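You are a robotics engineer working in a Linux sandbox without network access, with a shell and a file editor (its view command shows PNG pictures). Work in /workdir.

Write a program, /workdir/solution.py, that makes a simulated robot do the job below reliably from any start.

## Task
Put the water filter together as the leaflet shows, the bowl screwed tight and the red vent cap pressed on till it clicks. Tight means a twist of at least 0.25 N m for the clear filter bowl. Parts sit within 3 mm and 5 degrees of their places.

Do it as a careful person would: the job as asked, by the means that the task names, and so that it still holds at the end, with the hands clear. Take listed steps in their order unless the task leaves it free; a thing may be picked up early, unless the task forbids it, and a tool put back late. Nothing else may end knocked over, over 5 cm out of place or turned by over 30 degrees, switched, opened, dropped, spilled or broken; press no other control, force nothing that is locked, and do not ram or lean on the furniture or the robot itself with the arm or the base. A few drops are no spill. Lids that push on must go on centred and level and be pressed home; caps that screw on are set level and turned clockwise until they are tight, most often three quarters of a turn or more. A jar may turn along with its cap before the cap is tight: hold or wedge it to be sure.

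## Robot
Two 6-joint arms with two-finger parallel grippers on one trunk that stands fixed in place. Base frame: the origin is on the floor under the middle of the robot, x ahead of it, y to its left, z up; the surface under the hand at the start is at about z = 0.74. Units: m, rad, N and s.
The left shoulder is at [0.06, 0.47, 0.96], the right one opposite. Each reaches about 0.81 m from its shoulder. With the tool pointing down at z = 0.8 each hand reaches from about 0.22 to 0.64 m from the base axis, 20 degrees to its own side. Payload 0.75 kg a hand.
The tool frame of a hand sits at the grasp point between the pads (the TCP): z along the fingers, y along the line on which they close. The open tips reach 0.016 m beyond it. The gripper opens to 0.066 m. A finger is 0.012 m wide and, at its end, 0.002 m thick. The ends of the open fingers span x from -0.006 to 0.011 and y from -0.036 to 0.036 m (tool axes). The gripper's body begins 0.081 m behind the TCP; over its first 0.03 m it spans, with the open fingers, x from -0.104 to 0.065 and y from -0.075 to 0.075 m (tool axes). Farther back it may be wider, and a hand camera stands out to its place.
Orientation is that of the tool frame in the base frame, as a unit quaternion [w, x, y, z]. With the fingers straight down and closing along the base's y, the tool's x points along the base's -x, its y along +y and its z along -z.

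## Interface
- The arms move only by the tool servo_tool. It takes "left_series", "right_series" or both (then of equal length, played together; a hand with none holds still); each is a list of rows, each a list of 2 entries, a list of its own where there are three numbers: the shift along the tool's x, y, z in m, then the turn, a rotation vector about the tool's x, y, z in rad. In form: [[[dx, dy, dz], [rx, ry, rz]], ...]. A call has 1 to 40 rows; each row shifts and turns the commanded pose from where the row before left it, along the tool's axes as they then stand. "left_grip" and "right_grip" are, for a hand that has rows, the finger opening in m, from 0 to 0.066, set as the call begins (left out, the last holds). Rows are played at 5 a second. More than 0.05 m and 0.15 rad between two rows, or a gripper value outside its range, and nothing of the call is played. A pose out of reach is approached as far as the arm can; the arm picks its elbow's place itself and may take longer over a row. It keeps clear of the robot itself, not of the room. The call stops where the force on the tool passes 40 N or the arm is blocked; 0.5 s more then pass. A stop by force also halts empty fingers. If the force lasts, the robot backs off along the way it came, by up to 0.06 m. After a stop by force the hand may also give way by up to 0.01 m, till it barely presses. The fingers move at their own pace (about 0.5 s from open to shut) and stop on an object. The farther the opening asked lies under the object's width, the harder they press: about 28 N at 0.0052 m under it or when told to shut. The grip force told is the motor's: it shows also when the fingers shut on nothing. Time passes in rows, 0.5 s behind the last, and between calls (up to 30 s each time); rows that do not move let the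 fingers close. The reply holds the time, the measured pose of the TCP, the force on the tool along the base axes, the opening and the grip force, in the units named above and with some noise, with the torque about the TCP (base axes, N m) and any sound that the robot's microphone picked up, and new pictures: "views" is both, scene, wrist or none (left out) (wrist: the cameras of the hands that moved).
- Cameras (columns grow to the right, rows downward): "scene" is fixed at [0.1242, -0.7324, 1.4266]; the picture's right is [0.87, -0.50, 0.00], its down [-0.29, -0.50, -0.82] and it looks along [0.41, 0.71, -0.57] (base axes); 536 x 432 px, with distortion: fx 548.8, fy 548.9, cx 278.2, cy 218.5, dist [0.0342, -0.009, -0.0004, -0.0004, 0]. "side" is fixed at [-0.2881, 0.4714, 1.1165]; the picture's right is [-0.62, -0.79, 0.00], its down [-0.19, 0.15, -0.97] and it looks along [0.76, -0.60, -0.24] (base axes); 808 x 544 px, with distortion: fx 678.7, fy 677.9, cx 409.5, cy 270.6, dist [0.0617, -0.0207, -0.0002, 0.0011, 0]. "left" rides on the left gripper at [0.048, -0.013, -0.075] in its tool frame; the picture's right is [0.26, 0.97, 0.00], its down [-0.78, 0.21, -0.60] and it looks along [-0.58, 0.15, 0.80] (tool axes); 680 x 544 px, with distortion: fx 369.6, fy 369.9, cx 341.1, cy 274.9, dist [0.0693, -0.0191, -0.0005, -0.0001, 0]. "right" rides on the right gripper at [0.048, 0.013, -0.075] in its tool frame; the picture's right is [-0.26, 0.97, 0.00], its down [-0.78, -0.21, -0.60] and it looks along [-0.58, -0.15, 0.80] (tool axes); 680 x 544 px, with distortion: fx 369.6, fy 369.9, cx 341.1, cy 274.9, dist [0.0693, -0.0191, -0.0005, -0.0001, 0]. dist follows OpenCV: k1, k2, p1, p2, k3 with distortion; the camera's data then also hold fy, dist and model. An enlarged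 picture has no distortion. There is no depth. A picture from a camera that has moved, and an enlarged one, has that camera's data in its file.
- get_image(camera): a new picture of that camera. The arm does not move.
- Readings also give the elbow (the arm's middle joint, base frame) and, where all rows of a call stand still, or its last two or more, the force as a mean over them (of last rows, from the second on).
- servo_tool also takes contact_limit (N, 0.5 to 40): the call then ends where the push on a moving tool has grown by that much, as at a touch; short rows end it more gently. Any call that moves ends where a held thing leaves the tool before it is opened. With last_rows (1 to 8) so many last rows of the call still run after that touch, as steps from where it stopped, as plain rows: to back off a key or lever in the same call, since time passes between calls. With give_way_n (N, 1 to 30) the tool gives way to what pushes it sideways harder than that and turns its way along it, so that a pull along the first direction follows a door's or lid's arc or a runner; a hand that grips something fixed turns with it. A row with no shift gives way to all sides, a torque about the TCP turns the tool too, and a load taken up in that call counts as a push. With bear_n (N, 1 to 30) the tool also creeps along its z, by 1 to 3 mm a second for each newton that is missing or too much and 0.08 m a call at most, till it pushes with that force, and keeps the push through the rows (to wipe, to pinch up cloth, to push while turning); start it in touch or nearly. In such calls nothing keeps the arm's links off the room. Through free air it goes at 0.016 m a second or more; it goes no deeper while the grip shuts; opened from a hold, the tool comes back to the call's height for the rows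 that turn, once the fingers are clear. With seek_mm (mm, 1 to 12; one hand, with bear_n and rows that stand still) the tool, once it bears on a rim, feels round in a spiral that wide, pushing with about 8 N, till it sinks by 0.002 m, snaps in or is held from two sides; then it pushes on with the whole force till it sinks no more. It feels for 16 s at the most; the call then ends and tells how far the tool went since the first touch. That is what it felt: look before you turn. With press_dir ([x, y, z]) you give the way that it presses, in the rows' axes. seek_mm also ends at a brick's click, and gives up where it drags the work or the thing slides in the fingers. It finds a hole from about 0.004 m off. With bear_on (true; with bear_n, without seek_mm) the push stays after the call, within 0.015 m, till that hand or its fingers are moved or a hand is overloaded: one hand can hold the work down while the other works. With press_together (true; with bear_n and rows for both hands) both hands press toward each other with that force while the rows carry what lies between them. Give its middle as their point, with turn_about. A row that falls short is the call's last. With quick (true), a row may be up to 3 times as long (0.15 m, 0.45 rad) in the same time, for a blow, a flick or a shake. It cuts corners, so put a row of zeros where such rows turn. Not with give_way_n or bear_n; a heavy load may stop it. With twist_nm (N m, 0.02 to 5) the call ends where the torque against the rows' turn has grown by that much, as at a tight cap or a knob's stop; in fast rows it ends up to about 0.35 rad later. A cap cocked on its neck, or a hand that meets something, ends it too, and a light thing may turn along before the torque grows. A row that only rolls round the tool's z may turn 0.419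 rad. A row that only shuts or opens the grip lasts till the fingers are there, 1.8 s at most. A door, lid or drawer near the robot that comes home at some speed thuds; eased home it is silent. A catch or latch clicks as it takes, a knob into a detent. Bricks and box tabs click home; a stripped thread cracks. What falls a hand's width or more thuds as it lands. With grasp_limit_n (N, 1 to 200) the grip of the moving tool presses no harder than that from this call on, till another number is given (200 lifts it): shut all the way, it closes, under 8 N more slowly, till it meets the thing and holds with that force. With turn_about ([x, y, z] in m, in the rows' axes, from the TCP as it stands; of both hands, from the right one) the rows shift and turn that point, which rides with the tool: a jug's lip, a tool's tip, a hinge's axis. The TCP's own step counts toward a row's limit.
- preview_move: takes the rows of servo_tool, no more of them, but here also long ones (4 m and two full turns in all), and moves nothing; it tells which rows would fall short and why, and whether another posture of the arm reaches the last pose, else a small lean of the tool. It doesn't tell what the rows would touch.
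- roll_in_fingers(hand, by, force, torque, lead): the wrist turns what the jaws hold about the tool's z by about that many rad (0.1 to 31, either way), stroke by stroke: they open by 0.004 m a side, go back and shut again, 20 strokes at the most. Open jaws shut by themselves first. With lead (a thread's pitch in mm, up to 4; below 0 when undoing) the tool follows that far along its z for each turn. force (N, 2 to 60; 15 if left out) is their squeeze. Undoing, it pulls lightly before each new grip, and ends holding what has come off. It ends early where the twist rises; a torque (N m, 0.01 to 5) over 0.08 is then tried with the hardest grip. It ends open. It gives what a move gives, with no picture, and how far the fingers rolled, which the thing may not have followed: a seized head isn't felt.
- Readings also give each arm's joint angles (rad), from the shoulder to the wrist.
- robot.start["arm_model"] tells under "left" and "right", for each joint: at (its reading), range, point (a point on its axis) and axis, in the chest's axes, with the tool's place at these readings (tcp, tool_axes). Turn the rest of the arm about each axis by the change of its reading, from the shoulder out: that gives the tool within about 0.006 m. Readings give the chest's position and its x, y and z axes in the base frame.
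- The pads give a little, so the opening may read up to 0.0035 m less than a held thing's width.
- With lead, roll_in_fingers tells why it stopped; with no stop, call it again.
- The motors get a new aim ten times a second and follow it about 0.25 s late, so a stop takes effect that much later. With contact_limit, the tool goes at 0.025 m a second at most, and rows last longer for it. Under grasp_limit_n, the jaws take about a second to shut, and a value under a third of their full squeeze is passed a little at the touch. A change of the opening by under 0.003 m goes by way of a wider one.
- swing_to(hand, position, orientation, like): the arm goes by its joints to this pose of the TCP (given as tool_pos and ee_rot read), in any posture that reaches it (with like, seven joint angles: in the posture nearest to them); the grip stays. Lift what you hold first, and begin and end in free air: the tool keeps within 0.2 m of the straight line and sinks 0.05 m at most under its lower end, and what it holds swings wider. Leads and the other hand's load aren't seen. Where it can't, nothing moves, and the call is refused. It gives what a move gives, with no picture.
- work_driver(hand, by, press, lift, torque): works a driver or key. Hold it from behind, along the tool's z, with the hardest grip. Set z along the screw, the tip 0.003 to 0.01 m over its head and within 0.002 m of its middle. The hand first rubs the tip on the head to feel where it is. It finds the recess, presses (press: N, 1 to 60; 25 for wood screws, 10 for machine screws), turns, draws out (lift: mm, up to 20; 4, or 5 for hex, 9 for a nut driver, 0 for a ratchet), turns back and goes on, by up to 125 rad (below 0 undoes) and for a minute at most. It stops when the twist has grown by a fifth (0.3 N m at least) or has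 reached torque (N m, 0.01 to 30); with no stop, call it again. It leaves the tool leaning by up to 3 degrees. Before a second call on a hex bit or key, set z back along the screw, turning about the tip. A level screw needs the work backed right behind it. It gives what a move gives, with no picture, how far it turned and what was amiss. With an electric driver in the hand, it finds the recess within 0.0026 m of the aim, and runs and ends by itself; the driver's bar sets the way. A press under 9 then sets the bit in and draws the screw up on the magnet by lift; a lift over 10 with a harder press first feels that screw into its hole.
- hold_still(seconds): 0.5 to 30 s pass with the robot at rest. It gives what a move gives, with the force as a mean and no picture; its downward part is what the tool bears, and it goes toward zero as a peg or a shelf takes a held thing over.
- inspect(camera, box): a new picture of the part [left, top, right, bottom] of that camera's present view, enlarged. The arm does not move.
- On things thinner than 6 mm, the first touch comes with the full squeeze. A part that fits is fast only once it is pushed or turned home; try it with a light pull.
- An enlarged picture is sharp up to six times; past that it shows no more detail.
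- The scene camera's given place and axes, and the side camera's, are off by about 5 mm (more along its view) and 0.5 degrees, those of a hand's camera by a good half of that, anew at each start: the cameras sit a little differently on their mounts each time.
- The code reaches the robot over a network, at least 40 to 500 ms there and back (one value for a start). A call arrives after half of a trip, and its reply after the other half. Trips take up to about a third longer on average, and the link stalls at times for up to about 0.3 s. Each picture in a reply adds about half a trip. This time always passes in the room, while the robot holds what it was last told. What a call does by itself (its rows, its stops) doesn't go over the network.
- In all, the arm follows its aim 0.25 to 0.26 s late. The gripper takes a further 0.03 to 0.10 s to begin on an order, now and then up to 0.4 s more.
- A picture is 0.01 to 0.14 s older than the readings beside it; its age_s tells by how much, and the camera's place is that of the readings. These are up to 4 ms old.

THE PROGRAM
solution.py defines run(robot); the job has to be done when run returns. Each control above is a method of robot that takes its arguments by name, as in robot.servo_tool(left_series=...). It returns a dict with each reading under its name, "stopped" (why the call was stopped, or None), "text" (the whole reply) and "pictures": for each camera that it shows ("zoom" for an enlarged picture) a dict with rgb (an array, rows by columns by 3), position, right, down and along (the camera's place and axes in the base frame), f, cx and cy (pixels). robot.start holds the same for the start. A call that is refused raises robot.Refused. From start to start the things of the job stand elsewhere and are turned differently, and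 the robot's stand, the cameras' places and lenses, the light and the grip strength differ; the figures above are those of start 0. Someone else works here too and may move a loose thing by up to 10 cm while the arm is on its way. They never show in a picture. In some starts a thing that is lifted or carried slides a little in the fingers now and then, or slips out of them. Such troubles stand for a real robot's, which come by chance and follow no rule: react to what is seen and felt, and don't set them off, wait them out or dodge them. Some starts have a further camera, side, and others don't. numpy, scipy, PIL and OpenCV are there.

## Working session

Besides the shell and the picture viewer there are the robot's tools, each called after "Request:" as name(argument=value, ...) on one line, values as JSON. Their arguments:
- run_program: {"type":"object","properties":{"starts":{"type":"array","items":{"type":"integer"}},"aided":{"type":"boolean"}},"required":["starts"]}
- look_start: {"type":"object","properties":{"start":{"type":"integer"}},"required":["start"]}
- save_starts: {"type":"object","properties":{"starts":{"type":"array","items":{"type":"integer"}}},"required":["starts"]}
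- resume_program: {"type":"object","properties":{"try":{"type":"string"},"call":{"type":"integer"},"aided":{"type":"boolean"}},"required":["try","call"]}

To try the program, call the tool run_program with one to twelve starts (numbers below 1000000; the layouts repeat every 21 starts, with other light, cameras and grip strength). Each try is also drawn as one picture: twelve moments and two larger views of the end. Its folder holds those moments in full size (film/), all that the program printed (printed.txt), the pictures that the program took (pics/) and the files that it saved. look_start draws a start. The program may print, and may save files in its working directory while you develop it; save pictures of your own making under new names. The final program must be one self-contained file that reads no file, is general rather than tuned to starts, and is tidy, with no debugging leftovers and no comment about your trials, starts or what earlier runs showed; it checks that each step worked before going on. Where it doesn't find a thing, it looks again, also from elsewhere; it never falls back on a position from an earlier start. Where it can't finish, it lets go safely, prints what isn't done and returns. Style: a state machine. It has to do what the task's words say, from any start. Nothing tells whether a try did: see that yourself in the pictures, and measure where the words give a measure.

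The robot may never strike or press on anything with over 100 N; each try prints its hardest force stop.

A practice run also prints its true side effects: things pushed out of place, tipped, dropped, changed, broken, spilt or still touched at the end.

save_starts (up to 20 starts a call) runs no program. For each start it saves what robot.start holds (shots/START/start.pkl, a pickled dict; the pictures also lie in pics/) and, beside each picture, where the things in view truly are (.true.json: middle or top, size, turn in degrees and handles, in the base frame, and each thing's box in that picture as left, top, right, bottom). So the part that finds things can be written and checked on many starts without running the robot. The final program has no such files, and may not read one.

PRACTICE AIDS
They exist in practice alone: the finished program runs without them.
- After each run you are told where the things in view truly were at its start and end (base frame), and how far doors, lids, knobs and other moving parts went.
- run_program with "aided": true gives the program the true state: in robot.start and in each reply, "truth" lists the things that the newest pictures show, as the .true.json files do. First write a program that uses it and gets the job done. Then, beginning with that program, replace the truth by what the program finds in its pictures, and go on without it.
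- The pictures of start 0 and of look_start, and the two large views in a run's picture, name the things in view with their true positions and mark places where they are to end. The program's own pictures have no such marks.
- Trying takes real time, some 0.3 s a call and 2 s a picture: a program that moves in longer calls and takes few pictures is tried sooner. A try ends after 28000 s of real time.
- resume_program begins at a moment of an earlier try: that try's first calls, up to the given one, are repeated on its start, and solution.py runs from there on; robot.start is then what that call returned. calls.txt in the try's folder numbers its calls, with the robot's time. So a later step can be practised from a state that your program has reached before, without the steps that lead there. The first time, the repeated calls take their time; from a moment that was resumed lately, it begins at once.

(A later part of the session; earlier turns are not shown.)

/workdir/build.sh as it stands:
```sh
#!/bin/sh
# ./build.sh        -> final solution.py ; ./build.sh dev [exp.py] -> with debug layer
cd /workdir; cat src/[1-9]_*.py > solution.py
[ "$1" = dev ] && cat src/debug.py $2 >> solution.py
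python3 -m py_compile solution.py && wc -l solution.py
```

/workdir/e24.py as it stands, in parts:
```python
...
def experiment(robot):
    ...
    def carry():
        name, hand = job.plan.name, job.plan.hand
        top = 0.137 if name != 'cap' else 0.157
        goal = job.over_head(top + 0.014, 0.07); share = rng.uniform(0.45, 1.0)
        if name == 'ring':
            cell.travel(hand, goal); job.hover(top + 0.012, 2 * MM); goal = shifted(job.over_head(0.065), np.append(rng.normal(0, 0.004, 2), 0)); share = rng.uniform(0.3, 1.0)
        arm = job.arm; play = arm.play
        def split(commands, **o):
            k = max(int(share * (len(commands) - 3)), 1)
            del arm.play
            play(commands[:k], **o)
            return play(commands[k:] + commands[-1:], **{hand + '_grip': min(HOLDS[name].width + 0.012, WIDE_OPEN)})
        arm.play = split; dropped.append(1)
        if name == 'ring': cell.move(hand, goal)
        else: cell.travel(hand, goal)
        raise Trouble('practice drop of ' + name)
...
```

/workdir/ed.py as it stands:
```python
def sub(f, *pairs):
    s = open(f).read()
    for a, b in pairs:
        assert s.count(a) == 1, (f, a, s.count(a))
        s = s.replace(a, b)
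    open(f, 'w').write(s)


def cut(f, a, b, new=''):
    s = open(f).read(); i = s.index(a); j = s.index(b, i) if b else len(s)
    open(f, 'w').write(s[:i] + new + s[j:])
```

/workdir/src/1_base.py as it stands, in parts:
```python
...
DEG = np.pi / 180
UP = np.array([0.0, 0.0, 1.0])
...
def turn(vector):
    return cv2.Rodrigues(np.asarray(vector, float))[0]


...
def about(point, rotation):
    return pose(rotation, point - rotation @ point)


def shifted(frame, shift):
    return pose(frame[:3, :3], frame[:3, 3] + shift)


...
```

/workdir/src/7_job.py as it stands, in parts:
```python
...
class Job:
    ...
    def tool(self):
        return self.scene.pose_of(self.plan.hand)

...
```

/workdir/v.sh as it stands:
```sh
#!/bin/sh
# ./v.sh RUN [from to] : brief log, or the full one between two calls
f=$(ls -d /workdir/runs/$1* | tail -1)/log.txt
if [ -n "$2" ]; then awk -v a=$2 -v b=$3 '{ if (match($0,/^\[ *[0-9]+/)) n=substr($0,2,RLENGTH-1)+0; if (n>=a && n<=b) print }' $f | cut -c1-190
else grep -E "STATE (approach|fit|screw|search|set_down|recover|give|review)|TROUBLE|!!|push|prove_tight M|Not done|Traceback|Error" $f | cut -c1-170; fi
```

```bash
cd /workdir && python3 - <<'E'
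from ed import *
sub('e24.py', ("        arm = job.arm; play = arm.play\n", """        if name == 'green':
            goal = shifted(about(job.tool[:3, 3], turn(job.tool[:3, 1] * rng.choice([55, 65]) * DEG)) @ job.tool, 0.07 * UP); share = 1.0
        arm = job.arm; play = arm.play
"""))
E
(echo "ORDER = ('green', 'yellow', 'green', 'cap', 'bowl', 'ring')"; cat e24.py) > tmp/e.py; ./build.sh dev tmp/e.py
```

```text
2529 solution.py
```

Request:
run_program(starts=[1003,1011,1012,1013,1015,1016], aided=true)

```text
start 1003: the program ran to its end; ended at 548 s after 333 calls; force stops 0; side effects: none; picture: runs/050_start1003/film.png
truly, at the start (base frame, m): black seal ring middle [0.461, 0.327, 0.744], turned -18.0 degrees; yellow softener cartridge middle [0.427, -0.107, 0.764], turned 137.0 degrees; green carbon cartridge middle [0.468, 0.158, 0.756], turned 179.0 degrees; clear filter bowl middle [0.432, 0.074, 0.799], turned -21.0 degrees; red vent cap middle [0.496, 0.227, 0.748], turned -68.0 degrees
truly, at the end (base frame, m): black seal ring middle [0.461, 0.327, 0.744], turned -18.0 degrees; yellow softener cartridge middle [0.325, 0.037, 0.764], turned -48.0 degrees; green carbon cartridge middle [0.383, -0.145, 0.756], turned -62.0 degrees; clear filter bowl middle [0.432, 0.074, 0.799], turned -21.0 degrees; red vent cap middle [0.466, 0.1, 0.749], turned -17.0 degrees
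[20] Setback: the green carbon cartridge has slid in the fingers.
[41] Setback: practice drop of green.
[61] RESULT green done true(0) [452. 199. 756.] tilt 0 yaw 176.0
[75] Setback: practice drop of yellow.
[119] RESULT yellow done true(0) [325.  37. 764.] tilt 0 yaw -48.0
[136] Setback: practice drop of green.
[158] Setback: the left hand is held back.
[204] RESULT green done true(0) [ 383. -145.  756.] tilt 0 yaw -62.0
[218] Setback: practice drop of cap.
[233] Setback: no hand can get at the red vent cap where it has fallen.
[241] Setback: no hand can get at the red vent cap where it has fallen.
[249] Setback: no hand can get at the red vent cap where it has fallen.
[257] Setback: no hand can get at the red vent cap where it has fallen.
[265] Setback: no hand can get at the red vent cap where it has fallen.
[273] Setback: no hand can get at the red vent cap where it has fallen.
[281] Setback: no hand can get at the red vent cap where it has fallen.
[289] Setback: no hand can get at the red vent cap where it has fallen.
[297] Setback: no hand can get at the red vent cap where it has fallen.
[305] Setback: no hand can get at the red vent cap where it has fallen.
[313] Setback: no hand can get at the red vent cap where it has fallen.
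[321] Setback: no hand can get at the red vent cap where it has fallen.
[329] Setback: no hand can get at the red vent cap where it has fallen.
[329] Not done: red vent cap, black seal ring, yellow softener cartridge, green carbon cartridge, clear filter bowl.
[333] RESULT cap GAVE UP true(0) [466. 100. 749.] tilt 90 yaw -17.0

start 1011: the program ran to its end; ended at 703 s after 340 calls; force stops 0; side effects: none; picture: runs/050_start1011/film.png
truly, at the start (base frame, m): black seal ring middle [0.495, -0.262, 0.744], turned -175.0 degrees; yellow softener cartridge middle [0.342, 0.0, 0.764], turned 80.0 degrees; green carbon cartridge middle [0.459, 0.038, 0.756], turned -147.0 degrees; clear filter bowl middle [0.558, -0.144, 0.799], turned 142.0 degrees; red vent cap middle [0.565, 0.143, 0.748], turned 162.0 degrees
truly, at the end (base frame, m): black seal ring middle [0.403, -0.183, 0.744], turned -167.0 degrees; yellow softener cartridge middle [0.384, -0.056, 0.764], turned 65.0 degrees; green carbon cartridge middle [0.446, 0.132, 0.756], turned 78.0 degrees; clear filter bowl middle [0.321, 0.133, 0.799], turned 43.0 degrees; red vent cap middle [0.482, 0.017, 0.748], turned 170.0 degrees; leaflet middle [0.786, -0.062, 0.873], turned -97.0 degrees
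[21] Setback: the left hand was stopped on its way (out of reach).
[112] RESULT green done true(0) [462. 135. 756.] tilt 0 yaw 84.0
[127] Setback: practice drop of yellow.
[146] RESULT yellow done true(0) [384. -56. 764.] tilt 0 yaw 65.0
[161] Setback: practice drop of green.
[181] RESULT green done true(0) [446. 132. 756.] tilt 0 yaw 78.0
[195] Setback: practice drop of cap.
[214] RESULT cap done true(0) [482.  17. 748.] tilt 0 yaw 170.0
[232] Setback: practice drop of bowl.
[277] RESULT bowl done true(0) [321. 133. 799.] tilt 0 yaw 43.0
[293] Setback: practice drop of ring.
[319] Setback: the black seal ring has slid in the fingers.
[340] RESULT ring done true(0) [ 403. -183.  744.] tilt 0 yaw -167.0

start 1012: the program ran to its end; ended at 638 s after 333 calls; force stops 0; side effects: none; picture: runs/050_start1012/film.png
truly, at the start (base frame, m): black seal ring middle [0.496, -0.176, 0.744], turned 107.0 degrees; yellow softener cartridge middle [0.396, 0.061, 0.764], turned 160.0 degrees; green carbon cartridge middle [0.373, 0.256, 0.756], turned 98.0 degrees; clear filter bowl middle [0.48, -0.282, 0.799], turned -53.0 degrees; red vent cap middle [0.451, 0.329, 0.748], turned 8.0 degrees
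truly, at the end (base frame, m): black seal ring middle [0.571, 0.0, 0.774], turned 112.0 degrees; yellow softener cartridge middle [0.48, -0.057, 0.764], turned 130.0 degrees; green carbon cartridge middle [0.42, 0.063, 0.756], turned -5.0 degrees; clear filter bowl middle [0.359, -0.12, 0.799], turned -18.0 degrees; red vent cap middle [0.503, 0.119, 0.748], turned -10.0 degrees
[24] Setback: practice drop of green.
[42] RESULT green done true(0) [346. 277. 756.] tilt 0 yaw 98.0
[58] Setback: practice drop of yellow.
[77] RESULT yellow done true(0) [479. -59. 764.] tilt 0 yaw 132.0
[94] Setback: practice drop of green.
[165] RESULT green done true(0) [420.  63. 756.] tilt 0 yaw -5.0
[181] Setback: practice drop of cap.
[200] RESULT cap done true(0) [503. 119. 748.] tilt 0 yaw -10.0
[217] Setback: practice drop of bowl.
[232] Setback: the clear filter bowl is not where it was.
[243] Setback: the clear filter bowl is not where it was.
[304] RESULT bowl done true(0) [ 359. -120.  799.] tilt 0 yaw -18.0
[322] Setback: practice drop of ring.
[333] RESULT ring done true(0) [571.   0. 774.] tilt 0 yaw 112.0

start 1013: the program ran to its end; ended at 795 s after 369 calls; force stops 0; side effects: none; picture: runs/050_start1013/film.png
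truly, at the start (base frame, m): black seal ring middle [0.409, 0.059, 0.744], turned -46.0 degrees; yellow softener cartridge middle [0.425, -0.219, 0.764], turned -5.0 degrees; green carbon cartridge middle [0.624, 0.151, 0.756], turned 133.0 degrees; clear filter bowl middle [0.505, -0.314, 0.799], turned 102.0 degrees; red vent cap middle [0.464, 0.242, 0.748], turned -8.0 degrees
truly, at the end (base frame, m): black seal ring middle [0.381, 0.017, 0.744], turned -65.0 degrees; yellow softener cartridge middle [0.449, -0.138, 0.764], turned 20.0 degrees; green carbon cartridge middle [0.499, 0.246, 0.756], turned 131.0 degrees; clear filter bowl middle [0.319, -0.142, 0.799], turned -29.0 degrees; red vent cap middle [0.32, 0.122, 0.748], turned 9.0 degrees; leaflet middle [0.729, -0.138, 0.873], turned -97.0 degrees
[13] Setback: the green carbon cartridge is not where it was.
[31] Setback: the left hand was stopped on its way (out of reach).
[50] RESULT green done true(0) [541. 245. 756.] tilt 0 yaw 135.0
[64] Setback: practice drop of yellow.
[83] RESULT yellow done true(0) [ 449. -138.  764.] tilt 0 yaw 20.0
[98] Setback: practice drop of green.
[117] RESULT green done true(0) [499. 246. 756.] tilt 0 yaw 131.0
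[132] Setback: practice drop of cap.
[204] RESULT cap done true(0) [320. 122. 748.] tilt 0 yaw 9.0
[217] Setback: the clear filter bowl has slid in the fingers.
[236] Setback: practice drop of bowl.
[302] RESULT bowl done true(0) [ 319. -142.  799.] tilt 0 yaw -29.0
[321] Setback: practice drop of ring.
[369] RESULT ring done true(0) [381.  17. 744.] tilt 0 yaw -65.0

start 1015: the program ran to its end; ended at 748 s after 362 calls; force stops 0; side effects: none; picture: runs/050_start1015/film.png
truly, at the start (base frame, m): black seal ring middle [0.45, 0.196, 0.744], turned -108.0 degrees; yellow softener cartridge middle [0.365, -0.127, 0.764], turned -146.0 degrees; green carbon cartridge middle [0.526, 0.313, 0.756], turned -63.0 degrees; clear filter bowl middle [0.435, -0.005, 0.799], turned 127.0 degrees; red vent cap middle [0.487, 0.076, 0.748], turned 128.0 degrees
truly, at the end (base frame, m): black seal ring middle [0.439, 0.118, 0.744], turned -83.0 degrees; yellow softener cartridge middle [0.431, -0.098, 0.764], turned -154.0 degrees; green carbon cartridge middle [0.316, -0.074, 0.756], turned 74.0 degrees; clear filter bowl middle [0.398, -0.053, 0.799], turned 127.0 degrees; red vent cap middle [0.339, 0.058, 0.748], turned 42.0 degrees; leaflet middle [0.742, 0.076, 0.873], turned -74.0 degrees
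[21] Setback: practice drop of green.
[93] RESULT green done true(0) [320. -43. 756.] tilt 0 yaw 75.0
[110] Setback: practice drop of yellow.
[129] RESULT yellow done true(0) [431. -98. 764.] tilt 0 yaw -154.0
[143] Setback: practice drop of green.
[162] RESULT green done true(0) [316. -74. 756.] tilt 0 yaw 74.0
[178] Setback: practice drop of cap.
[249] RESULT cap done true(0) [339.  58. 748.] tilt 0 yaw 42.0
[264] Setback: practice drop of bowl.
[283] RESULT bowl done true(0) [398. -53. 799.] tilt 0 yaw 127.0
[300] Setback: practice drop of ring.
[317] Setback: the black seal ring is not seen in its place.
[341] Setback: the black seal ring has slid in the fingers.
[362] RESULT ring done true(0) [439. 118. 744.] tilt 0 yaw -83.0

start 1016: the program crashed; ended at 271 s after 124 calls; force stops 0; side effects: none; picture: runs/050_start1016/film.png
truly, at the start (base frame, m): black seal ring middle [0.425, 0.198, 0.744], turned 140.0 degrees; yellow softener cartridge middle [0.447, -0.06, 0.764], turned -61.0 degrees; green carbon cartridge middle [0.362, -0.015, 0.756], turned 44.0 degrees; clear filter bowl middle [0.341, -0.217, 0.799], turned -121.0 degrees; red vent cap middle [0.555, 0.153, 0.748], turned 141.0 degrees
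truly, at the end (base frame, m): black seal ring middle [0.425, 0.198, 0.744], turned 140.0 degrees; yellow softener cartridge middle [0.377, -0.169, 0.762], turned -165.0 degrees; green carbon cartridge middle [0.398, 0.079, 0.756], turned -8.0 degrees; clear filter bowl middle [0.341, -0.217, 0.799], turned -121.0 degrees; red vent cap middle [0.555, 0.153, 0.748], turned 141.0 degrees
[23] Setback: the left hand was stopped on its way (out of reach).
[98] RESULT green done true(0) [398.  79. 756.] tilt 0 yaw -8.0
[113] Setback: practice drop of yellow.
Traceback (most recent call last):
  File "solution.py", line 2471, in run
    try: (globals().get('experiment') or _run)(Spy(robot))
         ~~~~~~~~~~~~~~~~~~~~~~~~~~~~~~~~~~~~~^^^^^^^^^^^^
  File "solution.py", line 2524, in experiment
    try: job.run(); ok = 'GAVE UP'
         ~~~~~~~^^
  File "solution.py", line 1715, in run
    state = state()
  File "solution.py", line 2423, in g
    try: r = f(self, *a, **k)
             ~^^^^^^^^^^^^^^^
  File "solution.py", line 1856, in survey
    return self.search if self.take_in(self.cell.look_all()) else self.choose
                          ~~~~~~~~~~~~^^^^^^^^^^^^^^^^^^^^^^
  File "solution.py", line 2423, in g
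    try: r = f(self, *a, **k)
             ~^^^^^^^^^^^^^^^
  File "solution.py", line 1836, in take_in
    if (find_fallen if name in self.fallen else find_upright)(self.scene, views, name):
       ~~~~~~~~~~~~~~~~~~~~~~~~~~~~~~~~~~~~~~~~~~~~~~~~~~~~~~^^^^^^^^^^^^^^^^^^^^^^^^^
  File "solution.py", line 872, in find_fallen
    return scene.recognise(views, name, guesses + [(frames[i], ASKEW) for i in np.argsort(-scores)[:12]], None)
           ~~~~~~~~~~~~~~~^^^^^^^^^^^^^^^^^^^^^^^^^^^^^^^^^^^^^^^^^^^^^^^^^^^^^^^^^^^^^^^^^^^^^^^^^^^^^^^^^^^^^
  File "solution.py", line 2321, in recognise
    for v in views: self.copy().observe(v, name)
                    ~~~~~~~~~~~~~~~~~~~^^^^^^^^^
  File "solution.py", line 2345, in observe
    before = self.relative(view, name, self.state); got = []
  File "solution.py", line 646, in relative
    return inverse(self.camera_pose(view, state)) @ self.pose_of(name, state)
                                                    ~~~~~~~~~~~~^^^^^^^^^^^^^
  File "solution.py", line 625, in pose_of
    parent, frame = self.anchors[name]
                    ~~~~~~~~~~~~^^^^^^
KeyError: 'yellow'
```

```bash
cd /workdir && sed -i 's/    for v in views: self.copy().observe(v, name)/    for v in views if ok else []: self.copy().observe(v, name)/' src/debug.py; ./v.sh 050_start1003 17 21; ./v.sh 050_start1003 149 162 | grep -v "obs head"; ./v.sh 050_start1012 222 258 | grep -v -E "obs (head|ring|yellow|green|cap)|>> (ring|yellow|green|cap)"
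```

```text
[ 18  47.4]    mv left to [467. 163. 794.] err [-1.5 -0.6 -1.7] deg [ 0.1  0.2 -0.4] b [-0.2  0.8 -0.4] F [ 1 -1 -2] M [ 0.06  0.2  -0.19] op 42.8/32
[ 19  48.2]      obs head left ok sup 0.97 n 144 sur 0.2 d(mm) [-0. -0. -0.] rot 0.0
[ 19  48.2]      obs green left NO sup 0.16 n 19 sur 0.8 d(mm) [-0.2  0.3 -0.6] rot 1.2
[ 20  48.2]      obs head right* ok sup 0.69 n 216 sur 1.4 d(mm) [ 4.  -6.5 -1.6] rot 1.3
[ 20  48.2]    recognise green True cpu 3.5
[ 20  48.2]      obs green left ok sup 0.98 n 137 sur 0.4 d(mm) [ 0.3 -0.4 -0.4] rot 0.0
[ 20  48.2]      obs green right* NO sup 0.05 n 5 sur 0.6 d(mm) [ 0.8  0.4 -0.5] rot 0.0
[ 20  48.2]   >> green est [464.9 162.8 762.4] tilt 0.4 foot-head [-54.2 106.9   6.4] | true(20) [467. 157. 762.] tilt 0 yaw 179.0
[ 20  48.2] TROUBLE in lift the green carbon cartridge has slid in the fingers
[ 20  48.2] PRINT Setback: the green carbon cartridge has slid in the fingers.
[ 20  48.2] STATE recover green left 
[ 20  48.2] STATE put_back green left 
[ 20  48.2] STATE set_down green left 
[ 21  54.1]    mv left to [465. 163. 784.] err [ 2.9 -2.3  3. ] deg [-0.2 -0.4  0.2] b [-0.2  0.8 -0.4] F [ 1 -1 -2] M [-0.09 -0.18  0.16] op 42.8/32
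[151 278.7]    recognise green True cpu 3.4
[151 278.7]      obs green scene* ok sup 0.98 n 122 sur 0.9 d(mm) [ 0.3 -0.   0.7] rot 0.1
[151 278.7]      obs green right* ok sup 0.79 n 100 sur 0.5 d(mm) [-0.   0.1 -0.3] rot 0.1
[151 278.7]      obs green left* ok sup 0.98 n 201 sur 0.4 d(mm) [-0.2 -0.1 -0.1] rot 0.0
[151 278.7]      obs green side* ok sup 0.65 n 103 sur 0.2 d(mm) [0. 0. 0.] rot 0.0
[151 278.7]      obs green scene* ok sup 0.98 n 122 sur 0.9 d(mm) [ 0.3 -0.   0.7] rot 0.1
[151 278.7]      obs green right* ok sup 0.79 n 100 sur 0.5 d(mm) [-0.   0.1 -0.3] rot 0.1
[151 278.7]      obs green left* ok sup 0.98 n 201 sur 0.4 d(mm) [-0.2 -0.1 -0.1] rot 0.0
[151 278.7]      obs green side* ok sup 0.65 n 103 sur 0.2 d(mm) [0. 0. 0.] rot 0.0
[151 278.7] REV green False est tilt 90 az 176 true(0) [555. 184. 762.] tilt 90 yaw 85.0
[151 278.7]   >> green est [552.7 189.7 762. ] tilt 89.9 foot-head [ 50.3 132.7  22. ] | true(151) [555. 184. 762.] tilt 90 yaw 85.0
[151 278.7] cpu 11.1
[151 278.7] STATE approach green left cost 7.8 lean -40 side 1 az -184 -84 spot (array([ 0.38, -0.14,  0.74]), 0)
[152 300.2]    mv left to [506. 193. 809.] err [ 1.2 -0.5  1.1] deg [ 0.1 -0.2  0.2] b [0. 0. 0.] F [ 2 -2 -2] M [ 0.22 -0.01  0.13] op 65.8/0
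[152 300.2]    travel left q [-0.67  0.57  1.81  1.1   0.42  1.44] op 65.8 cpu 0.1
[153 300.9]      obs green left ok sup 1.00 n 108 sur 0.5 d(mm) [ 0.4  0.6 -0.4] rot 0.4
[154 303.8]    mv left to [526. 191. 786.] err [ 1.1 -0.7  1.2] deg [-0.2 -0.1  0. ] b [0. 0. 0.] F [ 4 -3 -2] M [-0.14  0.02 -0.01] op 65.8/0
[155 304.6]      obs green left ok sup 1.00 n 129 sur 0.5 d(mm) [-0.1 -0.1 -0. ] rot 0.0
[156 307.4]    mv left to [545. 190. 762.] err [ 1.1 -0.1  0.6] deg [-0.2  0.1  0. ] b [-0.6  0.4 -0.6] F [ 0  0 -1] M [-0.1  -0.01 -0.13] op 65.8/0
[156 307.4]   >> green est [553.  189.3 761.6] tilt 90.3 foot-head [ 50.6 132.2  21.7] | true(156) [555. 184. 762.] tilt 90 yaw 85.0
[156 307.4] STATE lift green left 
[158 311.3]    !! servo_tool ['stopped in row 6 (left hand): the held thing left the tool; the commanded pose is now the measured one']
[158 311.3]    mv left to [546. 190. 793.] err [ 1.8 -0.9  5.3] deg [-0.4 -0.5  0.4] b [-0.8  0.2 -0.6] F [ 1 -1  0] M [ 0.17 -0.03  0.09] op 0.0/26
[158 311.3] TROUBLE in lift the left hand is held back
[158 311.3] PRINT Setback: the left hand is held back.
[158 311.3] STATE recover green left 
[160 314.6]    mv left to [550. 187. 831.] err [ 2.9 -2.9 11.5] deg [-0.9 -1.  -0.1] b [-0.8  0.2 -0.6] F [ 3 -3 -3] M [0.27 0.02 0.15] op 66.0/0
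[162 321.0]    mv left to [ 330.  330. 1000.] err [-1.   0.5  1.5] deg [ 0.3 -0.1 -0. ] b [0. 0. 0.] F [0 0 0] M [ 0.13 -0.04  0.  ] op 66.0/0
[162 321.0]    travel left q [-0.31 -0.33  2.15 -0.34  1.06  0.7 ] op 66.0 cpu 0.1
[162 321.0] STATE review green left 
[224 409.9]    recognise bowl False cpu 1.0
[224 409.9]      obs bowl scene* NO sup 0.10 n 11 sur 1.1 d(mm) [-0.3  0.3 -1.4] rot 1.6
[224 409.9]      obs bowl right* NO sup 0.10 n 14 sur 2.0 d(mm) [ 0.1 -0.3 -4.8] rot 2.2
[224 409.9]      obs bowl left* NO sup 0.13 n 19 sur 2.8 d(mm) [-1.4 -0.9 -0.1] rot 4.1
[224 409.9] STATE survey bowl right 
[228 414.1]    recognise bowl True cpu 2.0
[228 414.1]      obs bowl scene ok sup 0.95 n 70 sur 0.4 d(mm) [-0.2  0.5  0.2] rot 0.3
[228 414.1]      obs bowl side ok sup 0.72 n 38 sur 0.3 d(mm) [0.1 0.1 0.1] rot 0.5
[228 414.1]      obs bowl scene ok sup 0.95 n 70 sur 0.4 d(mm) [-0.2  0.5  0.2] rot 0.3
[228 414.1]      obs bowl side ok sup 0.74 n 40 sur 0.6 d(mm) [ 0.4 -0.4  0.1] rot 0.4
[228 414.1]   >> bowl est [ 219.6 -260.9  768.7] tilt 88.5 foot-head [-311.5 -304.4   27.1] | true(228) [ 224. -255.  769.] tilt 90 yaw -146.0
[228 414.1] missing [] cpu 4.4
[228 414.1] STATE choose None None 
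[228 414.1] cpu 0.0
[228 414.1] STATE examine_fallen None None 
[230 414.1]    recognise bowl True cpu 4.0
[230 414.1]      obs bowl scene* ok sup 0.93 n 223 sur 0.8 d(mm) [-0.2 -0.3 -0.9] rot 0.1
[230 414.1]      obs bowl side* ok sup 0.79 n 223 sur 0.7 d(mm) [-0.2 -0.2  0.4] rot 0.1
[230 414.1]   >> bowl est [ 222.3 -252.7  769.4] tilt 90.6 foot-head [-314.3 -300.4   30. ] | true(230) [ 224. -255.  769.] tilt 90 yaw -146.0
[230 414.1] cpu 8.9
[230 414.1] STATE approach bowl right cost 13.0 lean 60 side 1 az 124 90 spot (array([0.32 , 0.081, 0.769]), 90)
[231 431.9]    mv right to [ 340. -428.  888.] err [ 1.3 -0.9 -0.1] deg [-0.5 -0.4 -0.1] b [0. 0. 0.] F [ 2 -1 -1] M [-0.01  0.06  0.04] op 66.0/0
[231 431.9]    travel right q [-0.26  0.45  1.91  0.62  1.67 -2.7 ] op 66.0 cpu 0.1
[232 432.7]      obs bowl right NO sup 0.52 n 50 sur 0.7 d(mm) [ 0.8  0.4 -0.6] rot 0.6
[232 432.7]      obs bowl right NO sup 0.51 n 48 sur 0.5 d(mm) [ 0.8  0.7 -1.6] rot 0.8
[232 432.7] TROUBLE in approach the clear filter bowl is not where it was
[232 432.7] PRINT Setback: the clear filter bowl is not where it was.
[232 432.7] STATE recover bowl right 
[234 436.6]    mv right to [ 342. -429.  918.] err [ 0.5 -0.9 -0.9] deg [-0.3 -0.3  0.1] b [0. 0. 0.] F [ 6 -2 -3] M [0.18 0.19 0.07] op 66.0/0
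[235 440.7]    mv right to [ 330. -330. 1000.] err [ 0.8 -0.   0.4] deg [-0.2 -0.2  0.1] b [0. 0. 0.] F [7 2 1] M [0.03 0.19 0.02] op 66.0/0
[235 440.7]    travel right q [ 0.35 -0.33  2.15  0.24  1.05 -0.71] op 66.0 cpu 0.1
[235 440.7] STATE survey bowl right 
[239 442.6]    recognise bowl True cpu 2.0
[239 442.6]      obs bowl scene ok sup 0.91 n 72 sur 0.3 d(mm) [-0.1  0.2  0.4] rot 0.1
[239 442.6]      obs bowl side ok sup 0.76 n 52 sur 0.3 d(mm) [-0.  -0.2  0.1] rot 0.1
[239 442.6]      obs bowl scene ok sup 0.91 n 72 sur 0.3 d(mm) [-0.1  0.2  0.4] rot 0.1
[239 442.6]      obs bowl side ok sup 0.76 n 52 sur 0.4 d(mm) [-0.1 -0.4  0. ] rot 0.1
[239 442.6]   >> bowl est [ 222.7 -257.4  766.1] tilt 93.1 foot-head [-313.8 -305.    29.2] | true(239) [ 224. -255.  769.] tilt 90 yaw -146.0
[239 442.6] missing [] cpu 4.6
[239 442.6] STATE choose None None 
[239 442.6] cpu 0.0
[239 442.6] STATE examine_fallen None None 
[241 442.6]    recognise bowl True cpu 4.9
[241 442.6]      obs bowl scene* ok sup 0.93 n 222 sur 0.6 d(mm) [-0.1 -0.5 -0.2] rot 0.0
[241 442.6]      obs bowl side* ok sup 0.79 n 225 sur 0.9 d(mm) [-0.2 -0.2  0.5] rot 0.1
[241 442.6]   >> bowl est [ 222.7 -253.7  769.1] tilt 90.6 foot-head [-314.  -301.5   29.7] | true(241) [ 224. -255.  769.] tilt 90 yaw -146.0
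[241 442.6] cpu 9.5
[241 442.6] STATE approach bowl right cost 14.3 lean 60 side 1 az 124 90 spot (array([0.32 , 0.081, 0.769]), 90)
[242 461.2]    mv right to [ 341. -429.  888.] err [ 1.6 -1.7 -0.6] deg [-0.3 -0.3  0. ] b [0. 0. 0.] F [ 3  0 -2] M [0.06 0.09 0.09] op 66.0/0
[242 461.2]    travel right q [-0.27  0.46  1.91  0.62  1.68 -2.7 ] op 66.0 cpu 0.1
[243 462.0]      obs bowl right NO sup 0.51 n 49 sur 0.5 d(mm) [ 0.5  0.3 -0.4] rot 0.6
[243 462.0]      obs bowl right NO sup 0.53 n 51 sur 0.4 d(mm) [ 0.2  0.4 -1.8] rot 0.6
[243 462.0] TROUBLE in approach the clear filter bowl is not where it was
[243 462.0] PRINT Setback: the clear filter bowl is not where it was.
[243 462.0] STATE recover bowl right 
[245 465.8]    mv right to [ 343. -432.  917.] err [ 1.8 -1.2  0.2] deg [-0.3 -0.4  0. ] b [0. 0. 0.] F [ 1 -1 -2] M [-0.09 -0.05 -0.03] op 66.0/0
[246 469.9]    mv right to [ 330. -330. 1000.] err [-0.7 -0.5  2.1] deg [ 0.1 -0.2  0.1] b [0. 0. 0.] F [-2 -2 -2] M [ 0.14 -0.23 -0.08] op 66.0/0
[246 469.9]    travel right q [ 0.34 -0.34  2.15  0.24  1.06 -0.71] op 66.0 cpu 0.1
[246 469.9] STATE survey bowl right 
[250 471.7]    recognise bowl True cpu 2.2
[250 471.7]      obs bowl scene ok sup 0.92 n 79 sur 0.2 d(mm) [-0.1  0.   0.4] rot 0.1
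[250 471.7]      obs bowl side ok sup 0.76 n 51 sur 0.3 d(mm) [ 0.1 -0.2  0. ] rot 0.1
[250 471.7]      obs bowl scene ok sup 0.92 n 79 sur 0.2 d(mm) [-0.1  0.   0.4] rot 0.1
[250 471.7]      obs bowl side ok sup 0.76 n 52 sur 0.4 d(mm) [ 0.1 -0.4  0. ] rot 0.1
[250 471.7]   >> bowl est [ 222.2 -257.6  767.6] tilt 90.7 foot-head [-313.  -304.3   28.2] | true(250) [ 224. -255.  769.] tilt 90 yaw -146.0
[250 471.7] missing [] cpu 5.3
[250 471.7] STATE choose None None 
[250 471.7] cpu 0.0
[250 471.7] STATE examine_fallen None None 
[252 471.7]    recognise bowl True cpu 5.9
[252 471.7]      obs bowl scene* ok sup 0.93 n 225 sur 0.7 d(mm) [-0.1 -0.4 -0.7] rot 0.1
[252 471.7]      obs bowl side* ok sup 0.80 n 229 sur 0.8 d(mm) [-0.2 -0.2  0.5] rot 0.1
[252 471.7]   >> bowl est [ 222.4 -253.3  769.2] tilt 90.4 foot-head [-314.4 -301.2   29.6] | true(252) [ 224. -255.  769.] tilt 90 yaw -146.0
[252 471.7] cpu 11.3
[252 471.7] STATE approach bowl right cost 15.1 lean -40 side 1 az -56 -30 spot (array([ 0.411, -0.15 ,  0.769]), 90)
[253 494.1]    mv right to [ 287. -349.  888.] err [1.4 0.2 0.7] deg [-0.3 -0.5 -0.1] b [0. 0. 0.] F [-3 -1  0] M [ 0.01 -0.01 -0.02] op 66.0/0
[253 494.1]    travel right q [0.04 0.09 2.25 0.64 1.27 0.66] op 66.0 cpu 0.1
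[254 494.9]      obs bowl right ok sup 0.63 n 104 sur 1.9 d(mm) [ 2.1  0.3 -1.6] rot 0.9
[255 497.8]    mv right to [ 262. -313.  833.] err [ 2.6 -0.7  0.1] deg [-0.2 -0.4 -0.3] b [0. 0. 0.] F [-3  0 -3] M [-0.09 -0.22 -0.18] op 66.0/0
[256 500.4]    mv right to [ 261. -313.  833.] err [ 1.7  0.4 -0.5] deg [-0.  -0.4  0.1] b [-1.3  0.3 -0. ] F [ 0 -1 -4] M [-0.05 -0.2  -0.14] op 66.0/0
[257 501.2]      obs bowl right ok sup 0.64 n 140 sur 1.9 d(mm) [-0.5  0.2 -0.3] rot 0.4
[258 504.3]    mv right to [ 231. -268.  769.] err [ 2.  -0.4 -0.9] deg [-0.4 -0.1  0. ] b [-1.5 -0.   0.2] F [-3 -1 -3] M [-0.01 -0.09 -0.13] op 66.0/0
[258 504.3]   >> bowl est [ 223.  -254.6  767.2] tilt 90.8 foot-head [-313.9 -302.5   28.1] | true(258) [ 224. -255.  769.] tilt 90 yaw -146.0
[258 504.3] STATE lift bowl right 
```

```bash
cd /workdir && for s in "1011 298 323" "1015 300 345"; do set -- $s; ./v.sh 050_start$1 $2 $3 | grep -v -E "obs (head|bowl|yellow|green|cap)|>> (bowl|yellow|green|cap)"; done; ./v.sh 050_start1013 213 218 | grep -v "obs head"
```

```text
[300 605.4]    recognise ring True cpu 5.3
[300 605.4]      obs ring scene* ok sup 0.92 n 111 sur 0.8 d(mm) [ 0.8 -0.2 -0. ] rot 0.0
[300 605.4]      obs ring right* ok sup 0.92 n 158 sur 0.4 d(mm) [0.1 0.  0.1] rot 0.1
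[300 605.4]      obs ring left* ok sup 0.94 n 158 sur 0.6 d(mm) [-0.2  0.   0.1] rot 0.1
[300 605.4]      obs ring side* ok sup 0.95 n 126 sur 0.1 d(mm) [ 0. -0.  0.] rot 0.0
[300 605.4] STATE survey ring right 
[304 615.3]    recognise ring True cpu 1.2
[304 615.3]      obs ring scene NO sup 0.51 n 24 sur 0.1 d(mm) [-0.1  0.1  0. ] rot 0.1
[304 615.3]      obs ring right ok sup 0.81 n 39 sur 0.2 d(mm) [-0.1 -0.   0. ] rot 0.1
[304 615.3]      obs ring left ok sup 0.78 n 38 sur 0.3 d(mm) [0.1 0.1 0.1] rot 0.1
[304 615.3]      obs ring side ok sup 0.57 n 26 sur 0.1 d(mm) [-0. -0. -0.] rot 0.2
[304 615.3]      obs ring scene NO sup 0.51 n 24 sur 0.1 d(mm) [-0.1  0.1  0. ] rot 0.1
[304 615.3]      obs ring right ok sup 0.81 n 39 sur 0.2 d(mm) [-0.1 -0.   0. ] rot 0.1
[304 615.3]      obs ring left ok sup 0.78 n 38 sur 0.3 d(mm) [0.2 0.1 0. ] rot 0.1
[304 615.3]      obs ring side ok sup 0.55 n 26 sur 0.1 d(mm) [-0. -0. -0.] rot 0.1
[304 615.3]   >> ring est [511.2 -45.5 789.3] tilt 35.1 foot-head [-4.1 -0.3 46. ] | true(304) [513. -50. 790.] tilt 35 yaw -175.0
[304 615.3] missing [] cpu 3.6
[304 615.3] STATE choose None None 
[304 615.3] cpu 0.0
[304 615.3] STATE examine_fallen None None 
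[308 615.3]    recognise ring True cpu 4.2
[308 615.3]      obs ring scene* ok sup 0.90 n 155 sur 0.8 d(mm) [ 0.6 -0.5 -0.2] rot 0.0
[308 615.3]      obs ring right* ok sup 0.92 n 271 sur 0.5 d(mm) [-0.   0.   0.1] rot 0.1
[308 615.3]      obs ring left* ok sup 0.91 n 233 sur 0.9 d(mm) [-0.4 -0.   0.1] rot 0.1
[308 615.3]      obs ring side* ok sup 0.95 n 136 sur 0.1 d(mm) [ 0. -0.  0.] rot 0.0
[308 615.3]   >> ring est [510.9 -45.2 790.1] tilt 35.0 foot-head [-4.3  0.1 46.8] | true(308) [513. -50. 790.] tilt 35 yaw -175.0
[308 615.3] cpu 11.3
[308 615.3] STATE approach ring right cost 3.8 lean 60 side 1 az 28 40 spot (array([ 0.4 , -0.18,  0.74]), 0)
[309 635.5]    mv right to [468. -97. 844.] err [-2.8  2.6  0.1] deg [0.1 0.2 0.2] b [0. 0. 0.] F [-2 -2  0] M [ 0.04 -0.02 -0.1 ] op 18.0/0
[309 635.5]    travel right q [ 0.87  0.55  1.96  0.66 -0.5  -0.45] op 18.0 cpu 0.0
[310 636.4]      obs ring right ok sup 0.93 n 155 sur 0.3 d(mm) [ 0.3 -0.  -0.3] rot 0.3
[311 639.5]    mv right to [491. -85. 829.] err [-1.1 -0.8 -1.1] deg [ 0.1  0.1 -0.1] b [0. 0. 0.] F [-4 -5  2] M [-0.1   0.22  0.12] op 18.0/0
[312 640.4]      obs ring right ok sup 0.95 n 177 sur 0.5 d(mm) [ 0.1 -0.1 -0.1] rot 0.1
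[313 643.4]    mv right to [514. -72. 814.] err [-1.6 -0.2 -2.7] deg [-0.2  0.2  0.1] b [0.6 0.4 0.5] F [-2 -2  0] M [-0.04  0.06  0.04] op 18.0/0
[314 646.3]    mv right to [515. -72. 815.] err [-0.3  0.6  0. ] deg [ 0.1  0.1 -0. ] b [1.1 0.3 1.6] F [0 0 0] M [-0.05  0.26  0.09] op 18.0/0
[315 649.0]    mv right to [514. -73. 815.] err [-1.   0.1 -1.6] deg [ 0.1  0.1 -0.2] b [ 0.7 -0.1  0.8] F [ 0  0 -2] M [ 0.05 -0.05  0.05] op 18.0/0
[315 649.0]   >> ring est [510.9 -45.2 789.7] tilt 35.3 foot-head [-4.3  0.1 46.3] | true(315) [513. -50. 790.] tilt 35 yaw -175.0
[315 649.0] STATE lift ring right 
[317 652.3]    mv right to [514. -73. 844.] err [-1.9  1.5 -3.8] deg [-0.1  0.5  0.1] b [ 0.9 -0.1  1.2] F [-4 -4 -2] M [-0.01 -0.04  0.02] op 2.7/21
[318 653.2]      obs ring right NO sup 0.09 n 23 sur 3.1 d(mm) [ 0.8 -1.2 -5.8] rot 4.0
[319 653.2]    recognise ring True cpu 6.6
[319 653.2]      obs ring right ok sup 0.78 n 166 sur 1.3 d(mm) [3.  0.7 1. ] rot 0.2
[319 653.2]      obs ring left* ok sup 0.99 n 160 sur 1.9 d(mm) [-0.1  0.6 -0.2] rot 0.3
[319 653.2]   >> ring est [508.  -42.9 826.4] tilt 8.2 foot-head [-9.1  3.  82.4] | true(319) [510. -46. 827.] tilt 9 yaw -179.0
[319 653.2] TROUBLE in lift the black seal ring has slid in the fingers
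[319 653.2] PRINT Setback: the black seal ring has slid in the fingers.
[319 653.2] STATE recover ring right 
[319 653.2] STATE put_back ring right 
[319 653.2] STATE set_down ring right 
[320 665.2]    mv right to [513. -71. 914.] err [-1.6 -0.1 -4. ] deg [-0.4  0.2  0.2] b [ 0.9 -0.1  1.2] F [-2  0 -3] M [ 0.   -0.28 -0.19] op 2.7/21
[321 672.8]    mv right to [ 412. -204.  791.] err [0.8 0.6 0.1] deg [ 0.1 -0.1 -0.1] b [0. 0. 0.] F [0 0 1] M [-0.05  0.05 -0.04] op 2.7/21
[321 672.8]    travel right q [ 0.64  0.48  2.35 -0.11 -0.62 -0.02] op 2.7 cpu 0.4
[322 673.7]      obs ring right ok sup 0.75 n 168 sur 1.7 d(mm) [2.7 0.7 0.5] rot 0.7
[322 673.7]   >> ring est [ 400.9 -179.5  774. ] tilt 0.7 foot-head [-116.6 -134.    29.9] | true(322) [ 403. -183.  774.] tilt 1 yaw -168.0
[323 677.0]    mv right to [ 412. -205.  769.] err [-0.7  0.9 -1.3] deg [-0.1 -0.   0.2] b [0. 0. 0.] F [-2 -1 -1] M [ 0.25 -0.23 -0.09] op 2.7/21
[300 606.1]    mv left to [544. -23. 827.] err [ 0.   1.  -1.2] deg [ 0.2  0.  -0.1] b [-0.3 -0.1 -0.3] F [-6  7 -2] M [-0.24 -0.11  0.04] op 15.4/0
[300 606.1] PRINT Setback: practice drop of ring.
[300 606.1] STATE recover ring left 
[302 609.7]    mv left to [544. -22. 856.] err [ 0.8  0.2 -2.7] deg [0.2 0.1 0.3] b [-0.3 -0.1 -0.3] F [ 5 -7 -4] M [-0.21 -0.13  0.01] op 18.3/0
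[303 614.0]    mv left to [ 330.  330. 1000.] err [-0.3 -0.6  0.1] deg [-0.2 -0.1  0.1] b [0. 0. 0.] F [ 0 -1 -1] M [ 0.11 -0.05  0.02] op 66.1/0
[303 614.0]    travel left q [-0.33 -0.34  2.16 -0.26  1.07  0.82] op 66.1 cpu 0.1
[303 614.0] STATE review ring left 
[307 614.0]    recognise ring True cpu 5.2
[307 614.0]      obs ring scene* ok sup 0.81 n 105 sur 0.4 d(mm) [-0.  -0.3  0. ] rot 0.0
[307 614.0]      obs ring right* ok sup 0.70 n 62 sur 0.7 d(mm) [0.2 0.3 0. ] rot 0.1
[307 614.0]      obs ring left* ok sup 0.95 n 158 sur 0.6 d(mm) [-0.1 -0.1  0.2] rot 0.1
[307 614.0]      obs ring side* ok sup 0.71 n 42 sur 0.6 d(mm) [ 0. -0.  0.] rot 0.1
[307 614.0]   >> ring est [523.4 -47.5 790.3] tilt 23.7 foot-head [ 0.7  1.3 46.6] | true(307) [521. -47. 790.] tilt 24 yaw -127.0
[307 614.0] STATE press_home ring left 
[308 629.8]    mv right to [521. -50. 845.] err [-0.4  0.  -0.9] deg [-0.   0.2 -0.2] b [0. 0. 0.] F [ 1  1 -3] M [-0.02 -0.04  0.03] op 53.1/0
[308 629.8]    travel right q [ 0.9   1.03  0.69 -0.56  1.28  1.31] op 53.1 cpu 2.4
[310 633.0]    mv right to [521. -50. 833.] err [-0.5 -0.  -0.9] deg [0.  0.3 0.1] b [0. 0. 0.] F [-4 -7 -2] M [ 0.11 -0.22  0.16] op 53.1/0
[311 636.9]    mv right to [521. -50. 794.] err [0.2 1.8 4.6] deg [ 0.2 -0.2 -0. ] b [0.3 0.  0.5] F [-12 -14   1] M [ 0.18 -0.23  0.2 ] op 53.4/1
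[312 638.6]    push 10.0 moved [-2.1 -1.2 -5.6] deg [ 3.7  3.  -3.5] F [ 3.4  1.1 15.7] M [ 0.57 -0.2   0.  ]
[313 641.1]    mv right to [521. -50. 794.] err [-0.7  2.   1.2] deg [ 0.5 -0.1 -0.4] b [0.3 0.  0.5] F [6 9 0] M [-0.04 -0.06 -0.13] op 53.4/1
[314 643.8]    mv right to [521. -50. 833.] err [0.8 0.4 1.7] deg [ 0.4  0.  -0.3] b [0.3 0.  0.5] F [ 3  5 -2] M [-0.08  0.03  0.  ] op 53.1/0
[315 646.1]    mv right to [498. -42. 878.] err [-0.5  0.7 -1.3] deg [-0.   0.2  0.1] b [0.3 0.  0.5] F [ 1  1 -3] M [ 0.08 -0.04  0.1 ] op 53.1/0
[315 646.1] STATE check ring right 
[317 647.0]      obs ring right NO sup 0.23 n 19 sur 2.4 d(mm) [0.7 2.2 2.6] rot 0.2
[317 647.0]      obs ring left* NO sup 0.15 n 17 sur 0.6 d(mm) [-0.1 -0.2  1.7] rot 0.1
[317 647.0]   >> ring est [522.1 -50.3 773.4] tilt 0.0 foot-head [-0.  -0.  29.4] | true(317) [522. -45. 790.] tilt 34 yaw -130.0
[317 647.0] TROUBLE in check the black seal ring is not seen in its place
[317 647.0] PRINT Setback: the black seal ring is not seen in its place.
[317 647.0] STATE recover ring right 
[319 651.5]    mv right to [497. -41. 907.] err [-0.   0.5 -1.8] deg [ 0.1  0.1 -0.1] b [0.3 0.  0.5] F [12 16  2] M [-0.1  0.2 -0.1] op 53.1/0
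[320 656.9]    mv right to [ 330. -330. 1000.] err [-0.9  0.8  0.5] deg [-0.2 -0.3  0.1] b [0. 0. 0.] F [-1  1 -3] M [-0.03 -0.28 -0.05] op 66.1/0
[320 656.9]    travel right q [ 0.38 -0.33  2.15  0.17  1.06 -0.71] op 66.1 cpu 0.3
[320 656.9] STATE review ring right 
[324 656.9]    recognise ring False cpu 5.9
[324 656.9]      obs ring scene* NO sup 0.04 n 7 sur 0.9 d(mm) [0.7 0.6 1.4] rot 0.1
[324 656.9]      obs ring right* NO sup 0.00 n 0 sur 0.0 d(mm) [0. 0. 0.] rot 0.0
[324 656.9]      obs ring left* NO sup 0.00 n 0 sur 0.0 d(mm) [0. 0. 0.] rot 0.0
[324 656.9]      obs ring side* NO sup 0.00 n 0 sur 0.0 d(mm) [0. 0. 0.] rot 0.0
[324 656.9] STATE survey ring right 
[328 667.1]      obs ring left ok sup 0.68 n 17 sur 0.1 d(mm) [ 0.2 -2.2 -0. ] rot 0.0
[328 667.1]    recognise ring True cpu 1.9
[328 667.1]      obs ring scene ok sup 0.66 n 27 sur 0.3 d(mm) [0.2 0.  0.2] rot 0.1
[328 667.1]      obs ring right ok sup 0.95 n 20 sur 0.5 d(mm) [ 0.1  0.  -0.1] rot 0.3
[328 667.1]      obs ring left ok sup 0.82 n 42 sur 0.4 d(mm) [-0.2  0.1 -0.1] rot 0.3
[328 667.1]      obs ring side ok sup 0.89 n 17 sur 0.5 d(mm) [-0.1 -0.1  0.1] rot 0.3
[328 667.1]      obs ring scene ok sup 0.66 n 27 sur 0.3 d(mm) [0.2 0.  0.2] rot 0.1
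[328 667.1]      obs ring right ok sup 0.95 n 20 sur 0.5 d(mm) [ 0.1  0.  -0.1] rot 0.3
[328 667.1]      obs ring left ok sup 0.82 n 42 sur 0.4 d(mm) [-0.2  0.1 -0.1] rot 0.2
[328 667.1]      obs ring side ok sup 0.89 n 17 sur 1.0 d(mm) [-0.1 -0.1  0.9] rot 0.2
[328 667.1]   >> ring est [523.9 -44.7 789.1] tilt 32.9 foot-head [ 1.2  3.6 45.8] | true(328) [522. -45. 790.] tilt 34 yaw -130.0
[328 667.1] missing [] cpu 5.1
[328 667.1] STATE choose None None 
[328 667.1] cpu 0.0
[328 667.1] STATE examine_fallen None None 
[332 667.1]    recognise ring True cpu 6.0
[332 667.1]      obs ring scene* ok sup 0.81 n 142 sur 0.7 d(mm) [-0.1 -0.2 -0.1] rot 0.1
[332 667.1]      obs ring right* NO sup 0.52 n 79 sur 0.6 d(mm) [ 0.1  0.3 -0.1] rot 0.1
[332 667.1]      obs ring left* ok sup 0.93 n 250 sur 0.5 d(mm) [-0.1  0.1  0.1] rot 0.1
[332 667.1]      obs ring side* ok sup 0.99 n 81 sur 0.5 d(mm) [-0.1 -0.  -0. ] rot 0.1
[332 667.1]   >> ring est [524.2 -44.6 789.6] tilt 34.2 foot-head [ 1.4  3.5 46.4] | true(332) [522. -45. 790.] tilt 34 yaw -130.0
[332 667.1] cpu 16.4
[332 667.1] STATE approach ring left cost 4.4 lean 50 side 1 az -78 -42 spot (array([0.44, 0.12, 0.74]), 0)
[333 694.2]    mv left to [488.   3. 853.] err [ 0.7  0.  -0.7] deg [ 0.2 -0.  -0. ] b [0. 0. 0.] F [ 0 -1 -1] M [-0.06 -0.1   0.27] op 18.3/0
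[333 694.2]    travel left q [-0.69  0.76  1.36 -1.1   0.56  1.48] op 18.3 cpu 0.1
[334 695.1]      obs ring left ok sup 0.94 n 156 sur 0.5 d(mm) [-0.2 -0.1 -0.7] rot 0.4
[335 698.0]    mv left to [493. -20. 833.] err [ 0.4  0.8 -0.7] deg [ 0.4 -0.1  0. ] b [0. 0. 0.] F [-1  1  0] M [ 0.07 -0.02 -0.05] op 18.3/0
[336 698.9]      obs ring left ok sup 0.94 n 173 sur 0.4 d(mm) [ 0.   0.1 -0. ] rot 0.1
[337 701.7]    mv left to [497. -43. 814.] err [ 0.   0.4 -0.4] deg [ 0.1 -0.1  0. ] b [-0.2 -0.4  0.3] F [-2  1  0] M [ 0.08 -0.22  0.16] op 18.3/0
[337 701.7]   >> ring est [524.1 -45.  789.2] tilt 34.6 foot-head [ 1.3  3.1 45.9] | true(337) [522. -45. 790.] tilt 34 yaw -130.0
[337 701.7] STATE lift ring left 
[339 704.9]    mv left to [495. -44. 844.] err [ 0.1 -0.2 -1.4] deg [ 0.1 -0.3 -0.3] b [-0.1 -0.4  0.3] F [ 4 -4 -3] M [ 0.    0.03 -0.1 ] op 2.3/26
[340 705.8]      obs ring left NO sup 0.99 n 165 sur 7.5 d(mm) [-5.6  0.8 -5.2] rot 16.6
[341 705.8]    recognise ring True cpu 7.8
[341 705.8]      obs ring left ok sup 1.00 n 165 sur 0.2 d(mm) [-0.5 -0.5 -0.4] rot 0.0
[341 705.8]      obs ring right* ok sup 0.79 n 108 sur 0.2 d(mm) [-1.   0.5  0.3] rot 0.0
[341 705.8]   >> ring est [523.7 -48.5 823.8] tilt 15.4 foot-head [ 1.5  0.7 79.9] | true(341) [522. -48. 824.] tilt 16 yaw -135.0
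[341 705.8] TROUBLE in lift the black seal ring has slid in the fingers
[341 705.8] PRINT Setback: the black seal ring has slid in the fingers.
[341 705.8] STATE recover ring left 
[341 705.8] STATE put_back ring left 
[341 705.8] STATE set_down ring left 
[342 719.0]    mv left to [495. -45. 922.] err [ 1.5 -0.6 -1.5] deg [-0.  -0.2 -0.1] b [-0.1 -0.4  0.3] F [ 12 -10  -1] M [ 0.17  0.13 -0.22] op 2.3/26
[343 724.5]    mv left to [423.  97. 793.] err [-0.4  1.1 -1.1] deg [0.2 0.4 0.2] b [0. 0. 0.] F [-3  5 -1] M [-0.17  0.   -0.2 ] op 2.3/26
[343 724.5]    travel left q [-0.93  0.58  1.82 -2.1  -0.38  1.76] op 2.3 cpu 0.4
[344 725.4]      obs ring left ok sup 1.00 n 165 sur 2.5 d(mm) [-0.8 -0.8  0.1] rot 1.0
[344 725.4]   >> ring est [439.6 121.2 773.4] tilt 1.0 foot-head [-82.5 171.5  29.4] | true(344) [437. 121. 774.] tilt 1 yaw -82.0
[345 728.4]    mv left to [423.  97. 771.] err [-0.8 -0.3 -1. ] deg [0.2 0.1 0.1] b [0. 0. 0.] F [ 0  1 -1] M [-0.05  0.05  0.07] op 2.3/26
[213 443.3]    mv right to [ 505. -312.  793.] err [ 0.5  0.1 -0.3] deg [-0.  -0.3  0.1] b [-0.5 -0.1  0. ] F [-1  0  0] M [-0.15 -0.07 -0.02] op 65.9/0
[213 443.3]   >> bowl est [ 505.6 -312.3  799.3] tilt 0.1 foot-head [ -14.8 -263.6    0.1] | true(213) [ 505. -314.  799.] tilt 0 yaw 102.0
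[213 443.3] STATE lift bowl right 
[215 447.1]    mv right to [ 505. -311.  823.] err [0.5 1.8 0.1] deg [ 0.1 -0.3  0.3] b [-0.5 -0.1  0.2] F [ 3  1 -1] M [0.06 0.19 0.27] op 57.3/22
[216 448.0]      obs bowl right NO sup 0.47 n 82 sur 3.2 d(mm) [-1.1 -0.4 -3.3] rot 1.7
[217 448.0]    recognise bowl True cpu 7.7
[217 448.0]      obs bowl right ok sup 0.80 n 137 sur 0.3 d(mm) [-0.1 -0.   0. ] rot 0.1
[217 448.0]      obs bowl left* NO sup 0.54 n 83 sur 1.3 d(mm) [ 0.9 -4.1 -2.7] rot 0.0
[217 448.0]   >> bowl est [ 504.4 -310.8  810.2] tilt 0.7 foot-head [ -15.4 -261.9   10.9] | true(217) [ 503. -313.  800.] tilt 1 yaw 98.0
[217 448.0] TROUBLE in lift the clear filter bowl has slid in the fingers
[217 448.0] PRINT Setback: the clear filter bowl has slid in the fingers.
[217 448.0] STATE recover bowl right 
[217 448.0] STATE put_back bowl right 
[217 448.0] STATE set_down bowl right 
[218 459.4]    mv right to [ 506. -309.  810.] err [ 5.3  1.4 12. ] deg [ 0.9 -1.3 -0.4] b [-0.5 -0.1  0.2] F [-2 -2  8] M [0.44 0.13 0.13] op 57.3/22
```

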